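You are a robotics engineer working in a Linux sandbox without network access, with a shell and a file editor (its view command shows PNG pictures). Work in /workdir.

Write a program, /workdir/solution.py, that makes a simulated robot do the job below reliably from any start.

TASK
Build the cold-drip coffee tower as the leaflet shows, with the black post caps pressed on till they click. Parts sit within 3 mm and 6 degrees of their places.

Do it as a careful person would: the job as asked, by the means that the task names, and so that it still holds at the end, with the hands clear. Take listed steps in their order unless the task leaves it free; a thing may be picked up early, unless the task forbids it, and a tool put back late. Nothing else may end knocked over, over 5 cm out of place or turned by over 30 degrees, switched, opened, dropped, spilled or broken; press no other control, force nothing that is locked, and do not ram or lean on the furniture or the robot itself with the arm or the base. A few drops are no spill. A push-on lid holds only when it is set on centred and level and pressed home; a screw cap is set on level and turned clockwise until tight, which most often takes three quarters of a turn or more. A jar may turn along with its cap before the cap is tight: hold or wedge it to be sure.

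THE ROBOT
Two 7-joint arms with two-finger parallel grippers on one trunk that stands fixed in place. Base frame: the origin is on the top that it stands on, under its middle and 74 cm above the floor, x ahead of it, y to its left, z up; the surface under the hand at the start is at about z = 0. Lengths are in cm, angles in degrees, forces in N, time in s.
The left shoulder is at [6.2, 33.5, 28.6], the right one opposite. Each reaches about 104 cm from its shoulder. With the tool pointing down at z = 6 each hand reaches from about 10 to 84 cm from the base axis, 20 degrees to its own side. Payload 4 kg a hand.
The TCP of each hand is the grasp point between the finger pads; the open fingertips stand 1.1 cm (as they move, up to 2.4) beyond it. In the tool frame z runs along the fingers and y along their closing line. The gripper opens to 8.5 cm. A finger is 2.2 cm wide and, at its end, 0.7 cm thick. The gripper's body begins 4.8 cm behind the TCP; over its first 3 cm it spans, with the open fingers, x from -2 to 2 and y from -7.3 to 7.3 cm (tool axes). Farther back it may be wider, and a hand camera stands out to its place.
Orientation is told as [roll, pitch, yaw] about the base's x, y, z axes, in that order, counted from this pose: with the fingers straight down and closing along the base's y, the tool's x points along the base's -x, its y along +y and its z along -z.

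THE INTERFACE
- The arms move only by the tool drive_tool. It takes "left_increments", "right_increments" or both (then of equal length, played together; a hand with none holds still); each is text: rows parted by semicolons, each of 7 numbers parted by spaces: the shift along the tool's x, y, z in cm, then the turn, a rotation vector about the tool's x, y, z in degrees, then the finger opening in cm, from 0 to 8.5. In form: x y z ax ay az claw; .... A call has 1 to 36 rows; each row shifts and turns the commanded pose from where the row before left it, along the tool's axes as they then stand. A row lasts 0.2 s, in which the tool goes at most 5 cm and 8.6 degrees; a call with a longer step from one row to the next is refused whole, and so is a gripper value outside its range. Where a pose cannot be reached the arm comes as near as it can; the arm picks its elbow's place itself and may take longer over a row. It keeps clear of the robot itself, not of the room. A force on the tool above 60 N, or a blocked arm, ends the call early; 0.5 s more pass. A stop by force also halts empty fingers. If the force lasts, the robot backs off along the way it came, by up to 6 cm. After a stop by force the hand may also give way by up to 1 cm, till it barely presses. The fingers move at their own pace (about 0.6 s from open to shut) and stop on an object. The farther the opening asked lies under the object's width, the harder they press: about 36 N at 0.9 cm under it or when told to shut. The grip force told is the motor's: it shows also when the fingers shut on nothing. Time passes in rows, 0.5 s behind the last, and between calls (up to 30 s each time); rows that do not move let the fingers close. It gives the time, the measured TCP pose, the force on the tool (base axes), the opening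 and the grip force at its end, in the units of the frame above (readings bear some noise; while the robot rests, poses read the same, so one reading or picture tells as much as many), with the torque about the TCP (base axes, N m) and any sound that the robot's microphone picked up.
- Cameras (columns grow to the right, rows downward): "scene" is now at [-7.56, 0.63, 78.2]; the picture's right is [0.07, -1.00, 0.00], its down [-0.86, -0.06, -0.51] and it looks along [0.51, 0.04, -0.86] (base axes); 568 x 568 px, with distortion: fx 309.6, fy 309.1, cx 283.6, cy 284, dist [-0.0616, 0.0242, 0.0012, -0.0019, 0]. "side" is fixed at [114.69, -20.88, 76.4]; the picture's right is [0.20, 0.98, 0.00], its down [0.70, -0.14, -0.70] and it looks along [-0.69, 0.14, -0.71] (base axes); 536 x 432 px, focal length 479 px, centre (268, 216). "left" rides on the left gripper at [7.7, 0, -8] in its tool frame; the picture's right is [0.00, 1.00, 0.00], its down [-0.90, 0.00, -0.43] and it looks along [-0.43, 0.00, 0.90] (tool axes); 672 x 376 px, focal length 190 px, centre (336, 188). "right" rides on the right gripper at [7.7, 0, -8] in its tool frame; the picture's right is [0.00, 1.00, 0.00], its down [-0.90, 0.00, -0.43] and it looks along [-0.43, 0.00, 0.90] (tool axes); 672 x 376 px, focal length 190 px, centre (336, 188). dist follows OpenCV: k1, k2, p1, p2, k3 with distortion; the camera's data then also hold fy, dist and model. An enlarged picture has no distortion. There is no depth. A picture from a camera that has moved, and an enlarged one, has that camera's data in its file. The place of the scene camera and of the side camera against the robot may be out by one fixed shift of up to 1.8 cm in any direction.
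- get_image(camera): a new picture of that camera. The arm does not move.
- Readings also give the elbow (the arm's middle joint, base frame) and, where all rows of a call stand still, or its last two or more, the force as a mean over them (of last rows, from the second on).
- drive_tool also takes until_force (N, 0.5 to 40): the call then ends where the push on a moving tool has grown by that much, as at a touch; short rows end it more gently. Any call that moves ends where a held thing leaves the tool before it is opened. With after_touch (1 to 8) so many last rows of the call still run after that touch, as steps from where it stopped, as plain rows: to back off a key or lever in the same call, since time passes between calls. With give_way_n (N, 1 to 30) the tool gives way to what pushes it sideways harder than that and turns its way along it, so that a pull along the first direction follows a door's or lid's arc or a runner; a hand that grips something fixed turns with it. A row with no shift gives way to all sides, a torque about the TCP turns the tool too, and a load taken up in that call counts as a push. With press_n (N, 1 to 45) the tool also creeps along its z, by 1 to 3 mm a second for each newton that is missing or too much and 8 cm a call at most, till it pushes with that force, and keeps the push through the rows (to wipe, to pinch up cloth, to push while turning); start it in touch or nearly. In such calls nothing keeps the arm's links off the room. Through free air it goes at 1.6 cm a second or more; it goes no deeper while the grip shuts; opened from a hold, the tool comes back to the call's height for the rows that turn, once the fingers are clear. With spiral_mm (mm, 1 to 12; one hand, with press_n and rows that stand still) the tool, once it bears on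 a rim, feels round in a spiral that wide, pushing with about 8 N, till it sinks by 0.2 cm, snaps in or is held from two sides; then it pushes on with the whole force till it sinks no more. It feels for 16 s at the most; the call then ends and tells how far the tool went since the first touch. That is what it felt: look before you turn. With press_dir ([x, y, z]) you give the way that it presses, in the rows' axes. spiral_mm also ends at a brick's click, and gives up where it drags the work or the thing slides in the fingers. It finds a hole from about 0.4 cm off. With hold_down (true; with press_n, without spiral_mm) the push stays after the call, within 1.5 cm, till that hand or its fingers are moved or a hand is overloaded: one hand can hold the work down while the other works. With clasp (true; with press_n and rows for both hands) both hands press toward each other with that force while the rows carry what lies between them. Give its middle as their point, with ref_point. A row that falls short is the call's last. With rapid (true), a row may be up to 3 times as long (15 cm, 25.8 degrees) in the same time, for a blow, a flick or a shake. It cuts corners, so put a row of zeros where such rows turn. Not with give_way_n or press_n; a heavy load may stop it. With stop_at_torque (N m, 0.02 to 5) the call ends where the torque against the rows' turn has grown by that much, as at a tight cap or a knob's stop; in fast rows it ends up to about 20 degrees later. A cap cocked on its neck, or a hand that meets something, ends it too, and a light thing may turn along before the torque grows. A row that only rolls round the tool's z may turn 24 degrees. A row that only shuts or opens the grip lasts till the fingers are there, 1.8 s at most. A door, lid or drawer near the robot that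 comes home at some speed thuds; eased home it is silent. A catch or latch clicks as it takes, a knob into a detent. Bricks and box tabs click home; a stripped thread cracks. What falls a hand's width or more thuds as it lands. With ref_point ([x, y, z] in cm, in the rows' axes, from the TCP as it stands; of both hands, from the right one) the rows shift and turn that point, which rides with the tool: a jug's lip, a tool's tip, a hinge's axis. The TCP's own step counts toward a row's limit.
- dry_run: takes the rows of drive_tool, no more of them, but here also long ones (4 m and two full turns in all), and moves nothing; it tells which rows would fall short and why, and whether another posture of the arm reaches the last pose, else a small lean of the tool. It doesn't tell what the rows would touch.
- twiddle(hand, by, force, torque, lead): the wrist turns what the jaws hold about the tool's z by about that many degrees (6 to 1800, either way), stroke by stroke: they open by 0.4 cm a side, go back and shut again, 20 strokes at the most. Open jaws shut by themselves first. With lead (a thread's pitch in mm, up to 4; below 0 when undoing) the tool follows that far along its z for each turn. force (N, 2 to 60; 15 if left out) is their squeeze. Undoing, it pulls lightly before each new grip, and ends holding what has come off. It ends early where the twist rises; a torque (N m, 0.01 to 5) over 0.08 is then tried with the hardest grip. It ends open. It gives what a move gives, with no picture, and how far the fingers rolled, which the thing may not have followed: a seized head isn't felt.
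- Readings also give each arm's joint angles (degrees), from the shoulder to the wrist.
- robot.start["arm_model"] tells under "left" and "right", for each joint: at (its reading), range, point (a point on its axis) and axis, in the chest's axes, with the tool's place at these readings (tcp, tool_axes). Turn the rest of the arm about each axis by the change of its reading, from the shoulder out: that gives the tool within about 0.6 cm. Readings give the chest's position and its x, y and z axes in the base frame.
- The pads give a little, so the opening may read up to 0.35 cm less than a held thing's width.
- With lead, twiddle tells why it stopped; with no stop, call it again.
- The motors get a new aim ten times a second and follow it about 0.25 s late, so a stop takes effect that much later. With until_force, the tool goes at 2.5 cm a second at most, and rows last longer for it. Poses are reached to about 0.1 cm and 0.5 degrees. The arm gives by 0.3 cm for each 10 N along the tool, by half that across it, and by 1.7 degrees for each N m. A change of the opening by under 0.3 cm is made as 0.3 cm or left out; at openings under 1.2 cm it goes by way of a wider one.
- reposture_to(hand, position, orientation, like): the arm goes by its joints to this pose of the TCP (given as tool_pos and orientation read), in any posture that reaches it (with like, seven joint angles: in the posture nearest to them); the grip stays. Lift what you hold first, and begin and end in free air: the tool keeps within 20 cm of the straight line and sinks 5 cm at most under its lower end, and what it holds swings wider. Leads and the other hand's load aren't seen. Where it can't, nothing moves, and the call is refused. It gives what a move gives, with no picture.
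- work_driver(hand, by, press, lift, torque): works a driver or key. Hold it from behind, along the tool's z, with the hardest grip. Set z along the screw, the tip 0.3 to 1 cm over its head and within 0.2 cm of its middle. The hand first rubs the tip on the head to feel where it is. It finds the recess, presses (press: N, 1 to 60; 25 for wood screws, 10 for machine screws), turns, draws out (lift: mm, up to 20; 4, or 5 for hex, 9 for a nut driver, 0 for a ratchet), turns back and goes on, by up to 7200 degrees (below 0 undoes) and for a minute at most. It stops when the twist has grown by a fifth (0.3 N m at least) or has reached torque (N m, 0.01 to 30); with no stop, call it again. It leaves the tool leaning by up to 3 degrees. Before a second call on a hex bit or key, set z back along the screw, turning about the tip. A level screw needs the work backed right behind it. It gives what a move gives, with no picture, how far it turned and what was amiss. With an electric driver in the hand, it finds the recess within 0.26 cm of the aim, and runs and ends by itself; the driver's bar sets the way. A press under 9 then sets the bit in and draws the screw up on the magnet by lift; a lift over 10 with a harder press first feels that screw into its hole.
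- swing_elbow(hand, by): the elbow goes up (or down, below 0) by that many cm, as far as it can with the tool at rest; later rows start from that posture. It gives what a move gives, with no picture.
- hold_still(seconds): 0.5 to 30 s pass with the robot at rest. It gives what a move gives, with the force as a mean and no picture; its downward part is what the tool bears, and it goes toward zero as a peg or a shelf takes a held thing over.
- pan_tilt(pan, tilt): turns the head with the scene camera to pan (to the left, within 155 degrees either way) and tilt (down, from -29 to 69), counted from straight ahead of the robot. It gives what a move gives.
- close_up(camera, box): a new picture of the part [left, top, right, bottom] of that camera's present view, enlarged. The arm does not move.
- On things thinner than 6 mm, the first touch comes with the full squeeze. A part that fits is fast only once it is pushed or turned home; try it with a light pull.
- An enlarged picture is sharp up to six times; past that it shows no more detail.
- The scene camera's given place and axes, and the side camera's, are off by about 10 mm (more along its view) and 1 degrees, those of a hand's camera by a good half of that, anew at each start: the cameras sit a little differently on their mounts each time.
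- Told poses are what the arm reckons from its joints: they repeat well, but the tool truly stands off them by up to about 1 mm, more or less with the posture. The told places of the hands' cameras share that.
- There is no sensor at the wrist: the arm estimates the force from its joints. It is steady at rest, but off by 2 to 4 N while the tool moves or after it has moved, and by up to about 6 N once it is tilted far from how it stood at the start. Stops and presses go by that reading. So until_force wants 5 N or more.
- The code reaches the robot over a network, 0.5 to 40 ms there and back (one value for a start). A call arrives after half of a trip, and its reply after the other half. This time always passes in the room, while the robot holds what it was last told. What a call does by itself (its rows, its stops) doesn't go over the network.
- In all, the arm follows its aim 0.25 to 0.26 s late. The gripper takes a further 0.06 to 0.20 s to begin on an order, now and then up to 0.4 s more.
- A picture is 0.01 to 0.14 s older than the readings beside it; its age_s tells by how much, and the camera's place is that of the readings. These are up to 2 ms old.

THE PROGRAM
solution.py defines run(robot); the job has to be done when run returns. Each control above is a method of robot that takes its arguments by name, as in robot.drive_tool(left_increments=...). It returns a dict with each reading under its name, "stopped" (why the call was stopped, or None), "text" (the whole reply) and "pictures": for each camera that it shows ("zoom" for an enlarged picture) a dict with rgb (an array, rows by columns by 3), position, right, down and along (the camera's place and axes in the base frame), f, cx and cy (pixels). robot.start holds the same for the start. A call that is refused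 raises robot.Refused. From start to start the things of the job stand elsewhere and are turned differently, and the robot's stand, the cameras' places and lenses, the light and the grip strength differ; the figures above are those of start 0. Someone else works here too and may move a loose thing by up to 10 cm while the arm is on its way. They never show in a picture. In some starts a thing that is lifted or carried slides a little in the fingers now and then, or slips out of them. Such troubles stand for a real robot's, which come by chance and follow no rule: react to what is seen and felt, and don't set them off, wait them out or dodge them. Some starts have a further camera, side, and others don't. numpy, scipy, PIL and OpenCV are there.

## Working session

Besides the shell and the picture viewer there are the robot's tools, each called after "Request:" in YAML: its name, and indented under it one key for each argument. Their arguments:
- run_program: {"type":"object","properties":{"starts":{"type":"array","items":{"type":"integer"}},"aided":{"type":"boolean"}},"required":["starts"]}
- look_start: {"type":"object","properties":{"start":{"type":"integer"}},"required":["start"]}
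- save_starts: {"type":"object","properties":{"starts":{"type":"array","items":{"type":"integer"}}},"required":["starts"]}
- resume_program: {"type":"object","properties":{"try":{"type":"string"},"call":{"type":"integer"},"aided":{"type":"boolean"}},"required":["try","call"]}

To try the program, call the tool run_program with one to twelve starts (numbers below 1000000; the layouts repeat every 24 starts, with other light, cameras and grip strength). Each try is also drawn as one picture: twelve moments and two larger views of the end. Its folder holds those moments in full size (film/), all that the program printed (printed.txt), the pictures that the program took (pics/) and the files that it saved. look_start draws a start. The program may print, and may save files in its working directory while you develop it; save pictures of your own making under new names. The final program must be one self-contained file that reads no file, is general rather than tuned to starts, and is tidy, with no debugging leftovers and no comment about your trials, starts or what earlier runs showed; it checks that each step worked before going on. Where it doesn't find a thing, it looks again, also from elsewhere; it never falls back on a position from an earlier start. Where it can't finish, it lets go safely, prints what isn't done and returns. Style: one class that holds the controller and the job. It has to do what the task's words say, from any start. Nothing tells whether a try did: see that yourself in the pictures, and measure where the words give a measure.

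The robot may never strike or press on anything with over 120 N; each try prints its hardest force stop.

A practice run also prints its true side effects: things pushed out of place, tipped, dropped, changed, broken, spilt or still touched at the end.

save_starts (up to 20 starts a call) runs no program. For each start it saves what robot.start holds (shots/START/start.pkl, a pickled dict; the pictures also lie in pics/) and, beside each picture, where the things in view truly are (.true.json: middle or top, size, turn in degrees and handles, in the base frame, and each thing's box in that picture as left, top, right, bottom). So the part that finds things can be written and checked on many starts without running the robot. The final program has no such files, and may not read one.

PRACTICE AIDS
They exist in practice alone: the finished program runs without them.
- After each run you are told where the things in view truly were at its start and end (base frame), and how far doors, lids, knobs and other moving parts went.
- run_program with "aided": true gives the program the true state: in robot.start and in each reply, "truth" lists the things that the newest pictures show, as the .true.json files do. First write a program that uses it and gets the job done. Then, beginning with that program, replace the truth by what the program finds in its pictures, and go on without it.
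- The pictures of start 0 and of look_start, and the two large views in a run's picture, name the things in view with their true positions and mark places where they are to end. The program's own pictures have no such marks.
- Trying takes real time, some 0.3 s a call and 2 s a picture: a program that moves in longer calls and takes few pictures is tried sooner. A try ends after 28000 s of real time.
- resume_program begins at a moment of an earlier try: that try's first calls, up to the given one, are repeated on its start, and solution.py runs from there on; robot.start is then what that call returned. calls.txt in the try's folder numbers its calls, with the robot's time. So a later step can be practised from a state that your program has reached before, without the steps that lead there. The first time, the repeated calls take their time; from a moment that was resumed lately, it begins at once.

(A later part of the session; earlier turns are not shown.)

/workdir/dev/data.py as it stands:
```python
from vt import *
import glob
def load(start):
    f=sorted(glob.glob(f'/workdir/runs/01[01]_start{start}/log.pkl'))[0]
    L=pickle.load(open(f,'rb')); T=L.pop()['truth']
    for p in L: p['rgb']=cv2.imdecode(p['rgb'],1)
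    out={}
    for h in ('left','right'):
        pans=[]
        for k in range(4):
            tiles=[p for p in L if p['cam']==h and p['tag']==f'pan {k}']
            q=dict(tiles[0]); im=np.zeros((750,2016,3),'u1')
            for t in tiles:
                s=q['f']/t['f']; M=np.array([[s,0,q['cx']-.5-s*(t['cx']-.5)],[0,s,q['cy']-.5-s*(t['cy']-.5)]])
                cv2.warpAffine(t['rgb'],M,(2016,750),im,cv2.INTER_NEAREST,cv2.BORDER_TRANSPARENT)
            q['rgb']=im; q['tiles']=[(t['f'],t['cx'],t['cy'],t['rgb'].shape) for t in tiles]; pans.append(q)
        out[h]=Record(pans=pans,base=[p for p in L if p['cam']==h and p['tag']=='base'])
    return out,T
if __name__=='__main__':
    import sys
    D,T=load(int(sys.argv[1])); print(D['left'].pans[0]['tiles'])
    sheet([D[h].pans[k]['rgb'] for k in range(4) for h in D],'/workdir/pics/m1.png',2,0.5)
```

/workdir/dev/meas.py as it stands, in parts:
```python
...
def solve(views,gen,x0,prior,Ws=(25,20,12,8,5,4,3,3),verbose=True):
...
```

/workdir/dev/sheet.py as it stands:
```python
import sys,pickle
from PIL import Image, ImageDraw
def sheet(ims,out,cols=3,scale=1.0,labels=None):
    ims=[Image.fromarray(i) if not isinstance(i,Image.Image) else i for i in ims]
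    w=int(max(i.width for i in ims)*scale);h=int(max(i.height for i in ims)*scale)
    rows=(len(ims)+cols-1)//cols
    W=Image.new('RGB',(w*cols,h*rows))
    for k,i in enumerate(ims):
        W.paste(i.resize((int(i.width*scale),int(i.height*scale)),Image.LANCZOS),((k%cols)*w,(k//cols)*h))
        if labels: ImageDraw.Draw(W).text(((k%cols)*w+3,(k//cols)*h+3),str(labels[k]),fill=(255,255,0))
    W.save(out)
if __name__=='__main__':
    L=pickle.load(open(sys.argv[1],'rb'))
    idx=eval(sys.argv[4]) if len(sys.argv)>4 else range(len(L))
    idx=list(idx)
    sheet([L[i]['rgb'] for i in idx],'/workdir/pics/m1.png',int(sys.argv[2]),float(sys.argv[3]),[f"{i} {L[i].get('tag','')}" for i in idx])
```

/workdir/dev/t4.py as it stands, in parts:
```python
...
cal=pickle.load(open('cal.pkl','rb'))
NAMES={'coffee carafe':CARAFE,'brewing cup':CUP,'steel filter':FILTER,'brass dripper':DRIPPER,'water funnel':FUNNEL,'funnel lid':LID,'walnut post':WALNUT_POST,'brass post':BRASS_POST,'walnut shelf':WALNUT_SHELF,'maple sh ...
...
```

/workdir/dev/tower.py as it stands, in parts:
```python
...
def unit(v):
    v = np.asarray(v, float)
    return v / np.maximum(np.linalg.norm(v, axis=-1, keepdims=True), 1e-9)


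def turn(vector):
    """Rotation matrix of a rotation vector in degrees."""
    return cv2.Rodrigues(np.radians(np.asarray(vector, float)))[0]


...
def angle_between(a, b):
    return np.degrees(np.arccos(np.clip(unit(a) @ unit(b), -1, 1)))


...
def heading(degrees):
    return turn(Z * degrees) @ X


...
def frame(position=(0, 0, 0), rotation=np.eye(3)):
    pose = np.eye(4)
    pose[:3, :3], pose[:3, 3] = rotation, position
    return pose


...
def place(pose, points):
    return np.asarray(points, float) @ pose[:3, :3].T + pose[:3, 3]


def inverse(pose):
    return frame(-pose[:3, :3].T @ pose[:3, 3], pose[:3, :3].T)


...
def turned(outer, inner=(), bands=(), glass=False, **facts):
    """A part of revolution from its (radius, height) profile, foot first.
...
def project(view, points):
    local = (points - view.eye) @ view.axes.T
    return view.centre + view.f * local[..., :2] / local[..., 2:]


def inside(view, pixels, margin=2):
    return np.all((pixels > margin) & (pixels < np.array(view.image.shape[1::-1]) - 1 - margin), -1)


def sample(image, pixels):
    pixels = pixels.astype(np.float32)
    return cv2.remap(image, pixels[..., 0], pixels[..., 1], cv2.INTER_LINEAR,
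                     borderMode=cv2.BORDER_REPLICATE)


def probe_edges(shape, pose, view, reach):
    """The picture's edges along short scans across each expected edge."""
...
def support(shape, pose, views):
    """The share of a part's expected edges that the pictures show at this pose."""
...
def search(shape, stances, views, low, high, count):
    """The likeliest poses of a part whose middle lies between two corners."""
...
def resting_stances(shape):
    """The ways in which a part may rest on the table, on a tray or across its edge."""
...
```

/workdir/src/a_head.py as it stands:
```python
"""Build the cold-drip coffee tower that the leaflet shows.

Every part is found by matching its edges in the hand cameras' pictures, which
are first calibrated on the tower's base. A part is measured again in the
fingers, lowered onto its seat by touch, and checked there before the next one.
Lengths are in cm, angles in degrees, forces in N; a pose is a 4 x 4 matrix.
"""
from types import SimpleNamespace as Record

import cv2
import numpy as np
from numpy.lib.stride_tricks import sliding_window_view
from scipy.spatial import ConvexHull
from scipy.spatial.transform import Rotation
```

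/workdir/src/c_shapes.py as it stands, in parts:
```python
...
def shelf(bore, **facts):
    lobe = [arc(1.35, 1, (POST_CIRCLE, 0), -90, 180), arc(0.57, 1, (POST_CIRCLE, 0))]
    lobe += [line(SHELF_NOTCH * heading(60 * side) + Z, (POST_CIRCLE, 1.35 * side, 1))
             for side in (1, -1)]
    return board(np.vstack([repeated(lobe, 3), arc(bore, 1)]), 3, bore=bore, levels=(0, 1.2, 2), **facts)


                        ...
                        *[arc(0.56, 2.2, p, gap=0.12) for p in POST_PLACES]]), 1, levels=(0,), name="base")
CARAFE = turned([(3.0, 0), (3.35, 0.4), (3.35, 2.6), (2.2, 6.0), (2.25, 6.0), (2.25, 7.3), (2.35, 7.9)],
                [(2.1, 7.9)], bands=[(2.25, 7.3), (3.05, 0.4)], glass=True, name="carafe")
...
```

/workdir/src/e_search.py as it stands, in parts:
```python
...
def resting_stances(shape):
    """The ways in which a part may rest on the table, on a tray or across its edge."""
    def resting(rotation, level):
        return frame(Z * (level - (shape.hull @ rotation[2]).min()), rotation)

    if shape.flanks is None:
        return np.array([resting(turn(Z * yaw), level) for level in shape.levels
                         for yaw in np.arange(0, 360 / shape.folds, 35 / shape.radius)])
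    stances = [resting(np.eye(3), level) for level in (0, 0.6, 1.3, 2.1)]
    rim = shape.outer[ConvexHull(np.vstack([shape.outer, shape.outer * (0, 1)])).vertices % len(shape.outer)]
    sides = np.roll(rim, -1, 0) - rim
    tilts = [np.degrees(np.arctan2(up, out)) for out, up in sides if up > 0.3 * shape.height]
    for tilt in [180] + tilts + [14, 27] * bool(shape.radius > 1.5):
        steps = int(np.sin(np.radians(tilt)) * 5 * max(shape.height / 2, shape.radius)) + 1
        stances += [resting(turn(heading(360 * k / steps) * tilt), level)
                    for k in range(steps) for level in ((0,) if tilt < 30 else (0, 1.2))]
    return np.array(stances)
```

View /workdir/pics/m1.png

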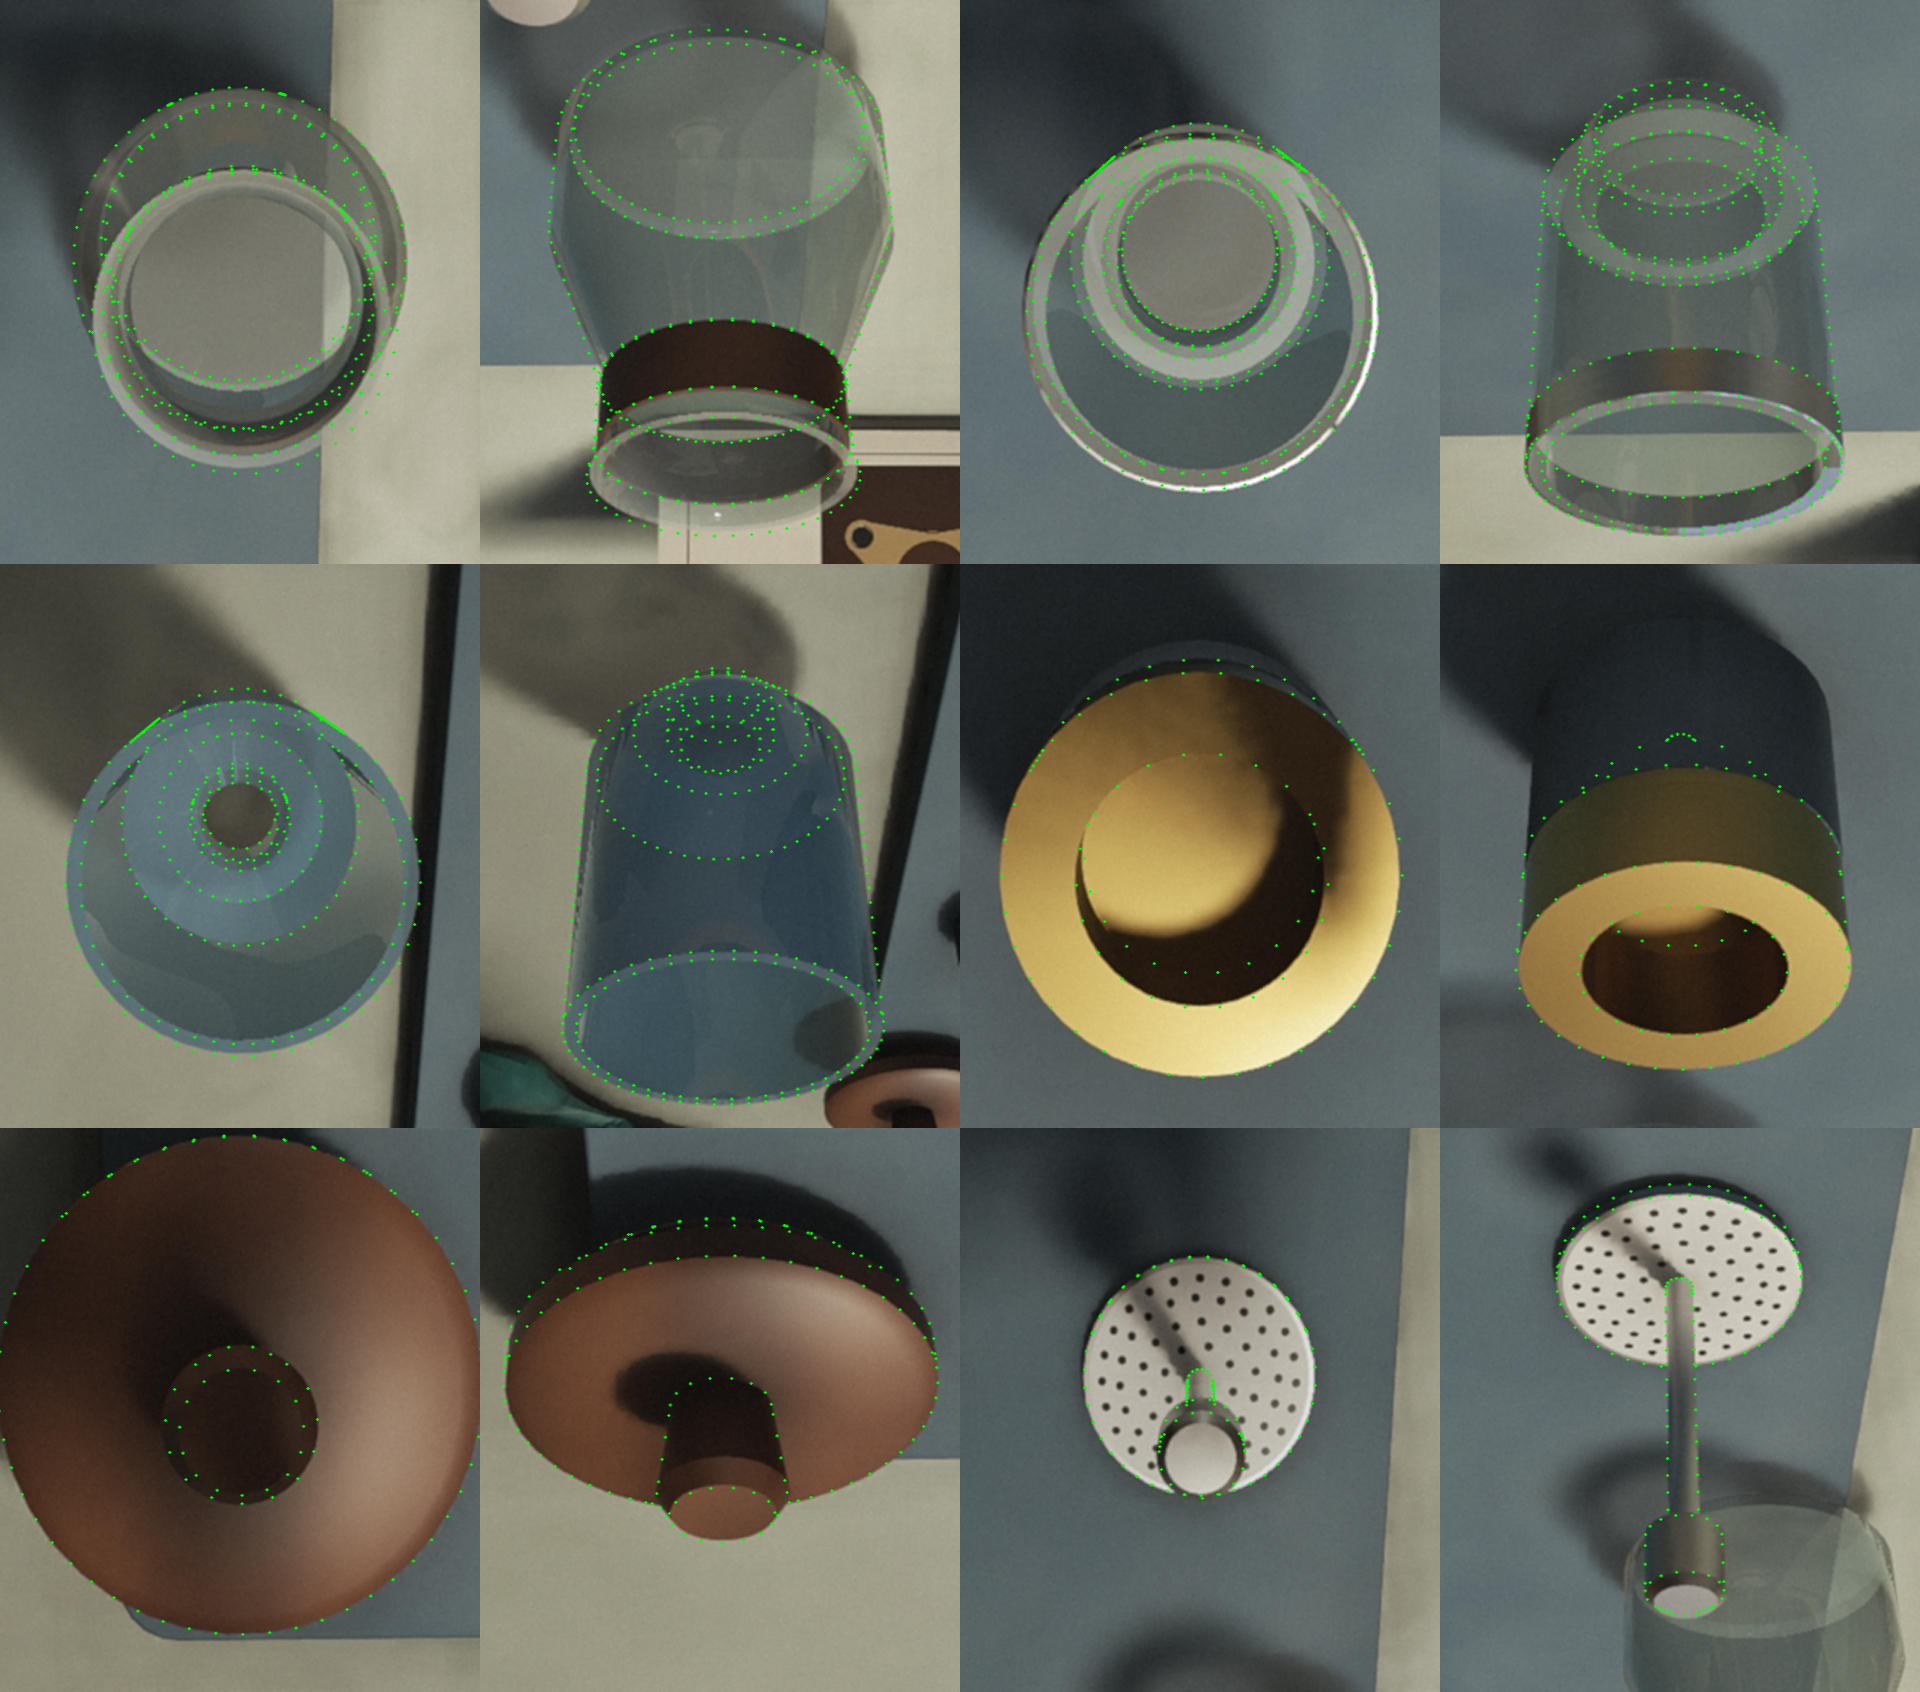

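```bash
cd /workdir/dev; cat > mkinst.py <<'EOF'
from t4 import *
def crop(v,P,r):
    c=project(v,P); d=(P-v.eye)@v.axes[2]
    if d<5 or not inside(v,c,10): return None
    R=int(r*v.f/d*1.4); x0,y0=np.maximum(c.astype(int)-R,0); x1,y1=c.astype(int)+R
    w=Record(**vars(v)); w.image=v.image[y0:y1,x0:x1].copy(); w.rgb=v.rgb[y0:y1,x0:x1].copy(); w.centre=v.centre-(x0,y0); w.directions=None; return w
inst={n:[] for n in NAMES}
for s in sorted({k[0] for k in cal}):
    D,T=load(s); views={h:[V(p,cal[s,h]) for p in D[h].pans] for h in D}
    for k,(n,shape) in enumerate(NAMES.items()):
        h='left' if k<6 else 'right'
        if k==11: continue
        for t in [t for t in T if t['name']==n][:2]:
            c=np.array(t['centre']); r=2.2 if 'shelf' in n else 1
            st=resting_stances(shape); st=st[[abs(angle_between(q[:3,2],Z)-t['tilt'])<16 for q in st]]
            ps=[fit(shape,p,views[h],[.5,.5,.5,6,6,6],0.45) for p in search(shape,st,views[h],c[:2]-r,c[:2]+r,3)]
            p=max(ps,key=lambda p:support(shape,p,views[h]))
            vs=[w for v in views[h] if (w:=crop(v,place(p,shape.middle),np.hypot(shape.radius,shape.height/2)+.5))]
            inst[n].append((s,p,vs,t))
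pickle.dump(inst,open('inst.pkl','wb'))
EOF
python3 mkinst.py; cat > t6.py <<'EOF'
from t4 import *
inst=pickle.load(open('inst.pkl','rb'))
L=pickle.load(open('/workdir/runs/007_start17/log.pkl','rb'))
c17={h:np.load(f'cal17_{h}.npy') for h in ('left','right')}
vs=lambda *ii:[V(L[i],c17[L[i]['cam']]) for i in ii]
def tune(name,make,x,close):
    items=[[p,v,1] for s,p,v,t in inst[name]]+[[close[0],close[1],4]]
    x=dict(x)
    score=lambda sh:sum(w*support(sh,p,v) for p,v,w in items)/sum(i[2] for i in items)
    for rnd in range(3):
        sh=make(**x)
        for it in items: it[0]=fit(sh,it[0],it[1],[.3,.3,.3,3,3,3],0.2)
        print(name,rnd,'%.3f'%score(sh))
        for k in x:
            c=[x[k]+d*(0.06 if rnd==0 else 0.03) for d in (0,-2,-1,1,2)]
            x[k]=round(max(c,key=lambda v:score(make(**{**x,k:v}))),2)
    print(x); sh=make(**x)
    tally={}
    for p,v,w in items:
        for view in v:
            pr=probe_edges(sh,p,view,0.15)
            if not pr: continue
            sc=(pr.strength*np.exp(-0.5*(pr.offsets/max(1,.05*pr.scale))**2)).max(1); q=place(inverse(p),pr.points)
            for (r,h),a in zip(np.c_[np.hypot(q[:,0],q[:,1]),q[:,2]].round(2),sc): tally.setdefault((r+0,h+0),[]).append(a)
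    print(' '.join(f'({r},{h}):{np.mean(a):.2f}' for (r,h),a in sorted(tally.items(),key=lambda t:t[0][1]) if len(a)>130))
w=sys.argv[1]
if w=='a':
  tune('coffee carafe',lambda r0,h1,h2,rc,h3,h4,rr,ri,rf,hf,R,H:turned([(r0,0),(R,h1),(R,h2),(rc-.05,h3),(rc,h3),(rc,h4),(rr,H)],[(ri,H)],bands=[(rc,h4),(rf,hf)],glass=True,name='c'),
     dict(r0=3.0,h1=.4,h2=2.6,rc=2.22,h3=6.0,h4=7.25,rr=2.3,ri=2.1,rf=3.05,hf=.4,R=3.35,H=7.85),(frame([43.44,13.8,1.2]),vs(48,49)))
  tune('brass dripper',lambda r0,r1,h1,r2,h2,h3,h4,rb,hb:turned([(r0,0),(r1,h1),(r2,h2),(1.35,h3),(1.35,h4),(2,h4),(2,3.95)],[(rb,3.95),(rb,hb)],name='c'),
     dict(r0=.2,r1=.38,h1=.8,r2=1.15,h2=1.1,h3=1.4,h4=2.4,rb=1.26,hb=2.5),(frame([58.57,24.78,1.45]),vs(54,55)))
else:
  tune('brewing cup',lambda r0,h0,h1,R,ri,h2,r2,h3,hb:turned([(r0,0),(2.05,h0),(2.05,h1),(R,h1),(R,7.6)],[(ri,7.6),(ri,h2),(r2,h2),(r2,h3)],bands=[(R+.02,hb)],glass=True,name='c'),
     dict(r0=1.75,h0=.3,h1=1.55,R=2.73,ri=2.45,h2=1.95,r2=1.72,h3=.33,hb=6.8),(frame([47.05,25.28,1.16]),vs(50,51)))
  tune('water funnel',lambda h1,r1,R,h2,ri,h3,r4,h4:turned([(.95,0),(1.2,.2),(1.2,h1),(r1,h1),(R,h2),(R,8.7)],[(ri,8.7),(ri,h3),(r4,h4),(r4,0)],name='c'),
     dict(h1=1.2,r1=1.95,R=2.93,h2=2.4,ri=2.68,h3=2.6,r4=.9,h4=1.4),(frame([54.58,42.58,-.05]),vs(56,57)))
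EOF
python3 t6.py a > /tmp/a.txt & python3 t6.py b; wait; cat /tmp/a.txt
```

```text
Traceback (most recent call last):
  File "/workdir/dev/mkinst.py", line 16, in <module>
    ps=[fit(shape,p,views[h],[.5,.5,.5,6,6,6],0.45) for p in search(shape,st,views[h],c[:2]-r,c[:2]+r,3)]
                                                             ~~~~~~^^^^^^^^^^^^^^^^^^^^^^^^^^^^^^^^^^^^^
  File "/workdir/dev/tower.py", line 425, in search
    corner = np.r_[np.subtract(low, margin * SEARCH_CELL), heights.min() - SEARCH_CELL]
                                                           ~~~~~~~~~~~^^
ValueError: zero-size array to reduction operation minimum which has no identity
Traceback (most recent call last):
  File "/workdir/dev/t6.py", line 2, in <module>
    inst=pickle.load(open('inst.pkl','rb'))
                     ~~~~^^^^^^^^^^^^^^^^^
FileNotFoundError: [Errno 2] No such file or directory: 'inst.pkl'
Traceback (most recent call last):
  File "/workdir/dev/t6.py", line 2, in <module>
    inst=pickle.load(open('inst.pkl','rb'))
                     ~~~~^^^^^^^^^^^^^^^^^
FileNotFoundError: [Errno 2] No such file or directory: 'inst.pkl'
```

```bash
cd /workdir; python3 - <<'EOF'
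s=open('src/e_search.py').read()
a=s.index('    rim = shape.outer[Conv'); b=s.index('        steps = int(')
s=s[:a]+'''    tilts = np.arange(35, 170)
    rise = np.array([place(resting(turn(X * tilt), 0), shape.middle)[2] for tilt in tilts])
    stable = [tilts[k] for k in range(1, len(rise) - 1) if rise[k] == rise[max(k - 8, 0):k + 8].min()]
    for tilt in sorted({90, 180, *stable, *[14, 27] * bool(shape.radius > 1.5)}):
'''+s[b:]
open('src/e_search.py','w').write(s)
s=open('src/a_head.py').read().replace("from scipy.spatial import ConvexHull\n","")
open('src/a_head.py','w').write(s)
EOF
cd dev; python3 - <<'EOF'
from t4 import *
for n,sh in NAMES.items():
    st=resting_stances(sh); print(n,len(st),sorted({int(round(angle_between(q[:3,2],Z))) for q in st}))
EOF
python3 mkinst.py; python3 t6.py a > /tmp/a.txt & python3 t6.py b; wait; cat /tmp/a.txt
```

```text
coffee carafe 100 [0, 14, 27, 90, 101, 180]
brewing cup 60 [0, 14, 27, 90, 180]
steel filter 94 [0, 14, 27, 90, 104, 180]
brass dripper 54 [0, 14, 27, 56, 90, 180]
water funnel 102 [0, 14, 27, 52, 90, 180]
funnel lid 69 [0, 14, 27, 90, 140, 180]
walnut post 72 [0, 90, 180]
brass post 66 [0, 90, 180]
walnut shelf 84 [0]
maple shelf 84 [0]
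post cap 22 [0, 90, 159, 180]
coffee tower base 123 [0]
brewing cup 0 0.525
brewing cup 1 0.569
brewing cup 2 0.589
{'r0': 1.84, 'h0': 0.27, 'h1': 1.61, 'R': 2.7, 'ri': 2.39, 'h2': 2.04, 'r2': 1.69, 'h3': 0.42, 'hb': 6.77}
(1.84,0.0):0.35 (2.05,0.27):0.40 (1.69,0.42):0.40 (2.05,1.61):0.43 (2.7,1.61):0.68 (2.39,2.04):0.48 (1.69,2.04):0.59 (2.72,6.77):0.59 (2.7,7.6):0.77 (2.39,7.6):0.71
water funnel 0 0.623
water funnel 1 0.705
water funnel 2 0.723
{'h1': 1.17, 'r1': 1.98, 'R': 2.9, 'h2': 2.46, 'ri': 2.62, 'h3': 2.54, 'r4': 0.9, 'h4': 1.46}
(0.9,0.0):0.64 (1.98,1.17):0.71 (0.9,1.46):0.69 (2.9,2.46):0.73 (2.62,2.54):0.82 (2.9,8.7):0.77 (2.62,8.7):0.63
coffee carafe 0 0.553
coffee carafe 1 0.595
coffee carafe 2 0.607
{'r0': 3.06, 'h1': 0.34, 'h2': 2.84, 'rc': 2.19, 'h3': 5.97, 'h4': 7.31, 'rr': 2.3, 'ri': 2.1, 'rf': 3.14, 'hf': 0.37, 'R': 3.35, 'H': 7.82}
(3.06,0.0):0.38 (3.35,0.34):0.57 (3.14,0.37):0.56 (3.35,2.84):0.62 (2.14,5.97):0.61 (2.19,5.97):0.65 (2.19,7.31):0.75 (2.3,7.82):0.60
brass dripper 0 0.669
brass dripper 1 0.688
brass dripper 2 0.697
{'r0': 0.08, 'r1': 0.56, 'h1': 0.8, 'r2': 1.15, 'h2': 1.07, 'h3': 1.37, 'h4': 2.46, 'rb': 1.23, 'hb': 2.68}
(2.0,2.46):0.59 (1.23,2.68):0.56 (2.0,3.95):0.85 (1.23,3.95):0.66
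```

```bash
cd /workdir; python3 - <<'EOF'
s=open('src/c_shapes.py').read()
a=s.index('CARAFE = turned'); 
s=s[:a]+'''CARAFE = turned([(3.05, 0), (3.35, 0.35), (3.35, 2.85), (2.14, 5.97), (2.2, 5.97), (2.2, 7.3), (2.3, 7.82)],
                [(2.1, 7.82)], bands=[(2.2, 7.3), (3.12, 0.37)], glass=True, name="carafe")
WALNUT_POST = turned([(0.35, 0), (0.5, 0.17), (0.5, 1.3), (1, 1.3), (1, 2.5), (0.87, 2.8), (1, 3.1), (1, 8.9),
                      (0.87, 9.2), (1, 9.5), (1, 10.7), (0.5, 10.7), (0.5, 12.73), (0.35, 12.9)],
                     name="walnut post")
WALNUT_SHELF = shelf(2.15, name="walnut shelf")
CUP = turned([(1.82, 0), (2.05, 0.25), (2.05, 1.6), (2.71, 1.6), (2.71, 7.6)],
             [(2.41, 7.6), (2.41, 2.02), (1.7, 2.02), (1.7, 0.42)],
             bands=[(2.73, 6.8)], glass=True, name="brewing cup")
FILTER = turned([(2.1, 0), (2.3, 0.15), (2.3, 0.45), (0.25, 0.45), (0.25, 6.05), (0.62, 6.05),
                 (0.62, 7.1), (0.45, 7.25)], name="steel filter")
BRASS_POST = turned([(1, 0), (1, 10.1), (0.5, 10.1), (0.5, 11.73), (0.35, 11.9)], name="brass post")
MAPLE_SHELF = shelf(1.42, name="maple shelf")
CAP = turned([(0.9, 0), (0.9, 1.3), (0.82, 1.7), (0.6, 1.95), (0.2, 2.1)], name="post cap")
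DRIPPER = turned([(0.2, 0), (0.42, 0.8), (1.15, 1.1), (1.35, 1.4), (1.35, 2.44), (2, 2.44), (2, 3.95)],
                 [(1.25, 3.95), (1.25, 2.68)], name="brass dripper")
FUNNEL = turned([(0.95, 0), (1.2, 0.2), (1.2, 1.2), (1.98, 1.2), (2.91, 2.45), (2.91, 8.7)],
                [(2.63, 8.7), (2.63, 2.55), (0.9, 1.45), (0.9, 0)], name="water funnel")
LID = turned([(2.35, 0), (2.56, 0.2), (2.56, 0.7), (3, 0.7), (3, 1.2), (2.7, 1.4), (0.7, 1.4),
              (0.87, 2.85), (0.7, 3.15)], bands=[(0.87, 2.85)], name="funnel lid")


'''
open('src/c_shapes.py','w').write(s)
EOF
cd dev; cat > t7.py <<'EOF'
from t4 import *
inst=pickle.load(open('inst.pkl','rb'))
for n,sh in NAMES.items():
    if not inst[n]: continue
    core=np.outer(np.linspace(.2,.8,9)*sh.height,Z) if sh.flanks is not None else np.array([r*heading(a)+Z for a in (0,120,240) for r in (3,4,5)])
    C=[];S=[];E=[];A=[]
    for s,p,vs,t in inst[n]:
        p=fit(sh,p,vs,[.3,.3,.3,3,3,3],0.2)
        c=np.array([np.median(sample(v.image,project(v,place(p,core))[None])[0],0) for v in vs])+4
        a=np.c_[np.log(c[:,0]/c[:,1]),np.log(c[:,2]/c[:,1]),np.log(c[:,1]/100)]; A+=list(a)
        C.append(np.median(a,0)); S.append(support(sh,p,vs))
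        if sh.flanks is not None: E.append([*(place(p,sh.middle)-t['centre']),angle_between(p[:3,2],Z)-t['tilt']])
    print(f'{n:14s} col',np.min(C,0),np.median(C,0),np.max(C,0),'single',np.percentile(A,5,axis=0),np.percentile(A,95,axis=0),'sup %.2f %.2f'%(min(S),np.median(S)))
    if E: print('       err',np.mean(E,0),np.std(E,0),np.abs(E).max(0))
EOF
python3 t7.py
```

```text
coffee carafe  col [-0.08 -0.12  0.  ] [-0.04 -0.05  0.22] [-0.01  0.02  0.39] single [-0.09 -0.13 -0.02] [0.02 0.02 0.44] sup 0.53 0.58
       err [-0.02  0.02  0.02  0.21] [0.12 0.1  0.05 0.12] [0.25 0.18 0.12 0.43]
brewing cup    col [-0.06 -0.08 -0.05] [-0.04 -0.03  0.17] [0.02 0.02 0.4 ] single [-0.1  -0.09 -0.02] [0.02 0.02 0.48] sup 0.44 0.53
       err [ 0.01  0.04 -0.02  0.28] [0.13 0.11 0.04 0.1 ] [0.24 0.2  0.08 0.46]
steel filter   col [-0.01 -0.13 -0.12] [ 0.01 -0.05  0.07] [0.07 0.01 0.42] single [-0.07 -0.12 -0.34] [0.06 0.02 0.42] sup 0.40 0.65
       err [0.03 0.02 0.03 0.18] [0.14 0.1  0.04 0.36] [0.3  0.2  0.07 0.81]
brass dripper  col [ 0.06 -0.59 -0.23] [ 0.18 -0.48  0.4 ] [ 0.27 -0.29  0.83] single [-0.   -0.61 -0.77] [ 0.29 -0.    0.95] sup 0.51 0.69
       err [-0.01  0.02 -0.05  0.65] [0.12 0.11 0.03 0.49] [0.23 0.19 0.1  1.63]
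water funnel   col [-0.31  0.05 -0.27] [-0.24  0.11  0.01] [-0.16  0.23  0.27] single [-0.33 -0.02 -0.54] [-0.05  0.21  0.27] sup 0.62 0.71
       err [-0.    0.03 -0.    0.11] [0.12 0.11 0.05 0.15] [0.26 0.17 0.1  0.36]
funnel lid     col [ 0.3  -0.28 -1.23] [ 0.34 -0.21 -0.72] [ 0.42 -0.16 -0.32] single [ 0.28 -0.3  -1.38] [ 0.43 -0.1   0.11] sup 0.53 0.65
       err [-0.01  0.02  0.01  0.25] [0.12 0.12 0.05 0.23] [0.29 0.2  0.08 0.56]
walnut post    col [ 0.19 -0.2  -1.14] [ 0.26 -0.13 -0.87] [ 0.32 -0.07 -0.48] single [ 0.06 -0.23 -1.25] [ 0.36 -0.03 -0.18] sup 0.52 0.58
       err [ 0.04 -0.02 -0.03  0.13] [0.07 0.07 0.03 0.08] [0.15 0.17 0.08 0.36]
brass post     col [-0.01 -0.39 -0.85] [ 0.05 -0.33 -0.58] [ 0.1  -0.22 -0.3 ] single [-0.04 -0.52 -0.98] [ 0.16 -0.07  0.21] sup 0.57 0.62
       err [ 0.04 -0.01 -0.06  0.17] [0.07 0.08 0.03 0.11] [0.15 0.19 0.11 0.4 ]
walnut shelf   col [ 0.23 -0.24 -0.46] [ 0.32 -0.2  -0.18] [ 0.36 -0.11 -0.  ] single [ 0.22 -0.28 -0.6 ] [ 0.41 -0.13  0.09] sup 0.79 0.82
maple shelf    col [ 0.08 -0.35  0.36] [ 0.14 -0.3   0.59] [ 0.17 -0.17  0.76] single [ 0.09 -0.37  0.1 ] [ 0.24 -0.24  0.8 ] sup 0.70 0.77
post cap       col [-0.   -0.08 -0.86] [ 0.04 -0.05 -0.61] [ 0.08  0.01 -0.38] single [ 0.   -0.09 -1.04] [ 0.09  0.01 -0.18] sup 0.64 0.69
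       err [ 0.04  0.   -0.08  1.08] [0.08 0.07 0.02 0.4 ] [0.16 0.17 0.13 1.6 ]
```

```bash
cd /workdir/dev; cat > t8.py <<'EOF'
from t4 import *
s=6; D,T=load(s); W={h:[V(p,cal[s,h]) for p in D[h].pans] for h in D}
def ray(v,u): return unit(np.r_[(np.array(u)-v.centre)/v.f,1]@v.axes)
def tri(*obs):
    A=0;b=0
    for v,u in obs:
        r=ray(v,u); M=np.eye(3)-np.outer(r,r); A=A+M; b=b+M@v.eye
    return np.linalg.solve(A,b)
L,R=W['left'],W['right']
a=tri((L[2],(1002,510)),(R[2],(624,200)),(R[3],(426,528)),(L[3],(1196,536)))
b=tri((L[2],(1482,94)),(R[2],(1096,524)),(R[3],(904,494)),(L[3],(1710,528)))
w=unit(a-b); r=ray(R[2],(40,494)); c=R[2].eye+r*((a-R[2].eye)@w)/(r@w)
print(a,b,np.linalg.norm(a-b),c,np.linalg.norm(c-a),angle_between(c-a,Z))
up=unit(c-a); S=20
P=(a+b)/2+np.arange(-22,22,1/S)[None,:,None]*w+np.arange(34,-2,-1/S)[:,None,None]*up
ims=[sample(v.rgb,project(v,P)) for v in (L[2],R[2])]
cv2.imwrite('/workdir/pics/m1.png',np.hstack(ims)[...,::-1])
EOF
python3 t8.py; python3 -c "
from sheet import sheet
from PIL import Image
sheet([Image.open(f'/workdir/shots/{s}/pics/000_scene.png') for s in (6,23,15)],'/workdir/pics/m2.png',3)"
```

```text
[25.84 17.08  0.17] [ 28.77 -24.61   1.13] 41.805494635933925 [10.05 16.56 26.05] 30.321088545915174 31.384948349039846
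```

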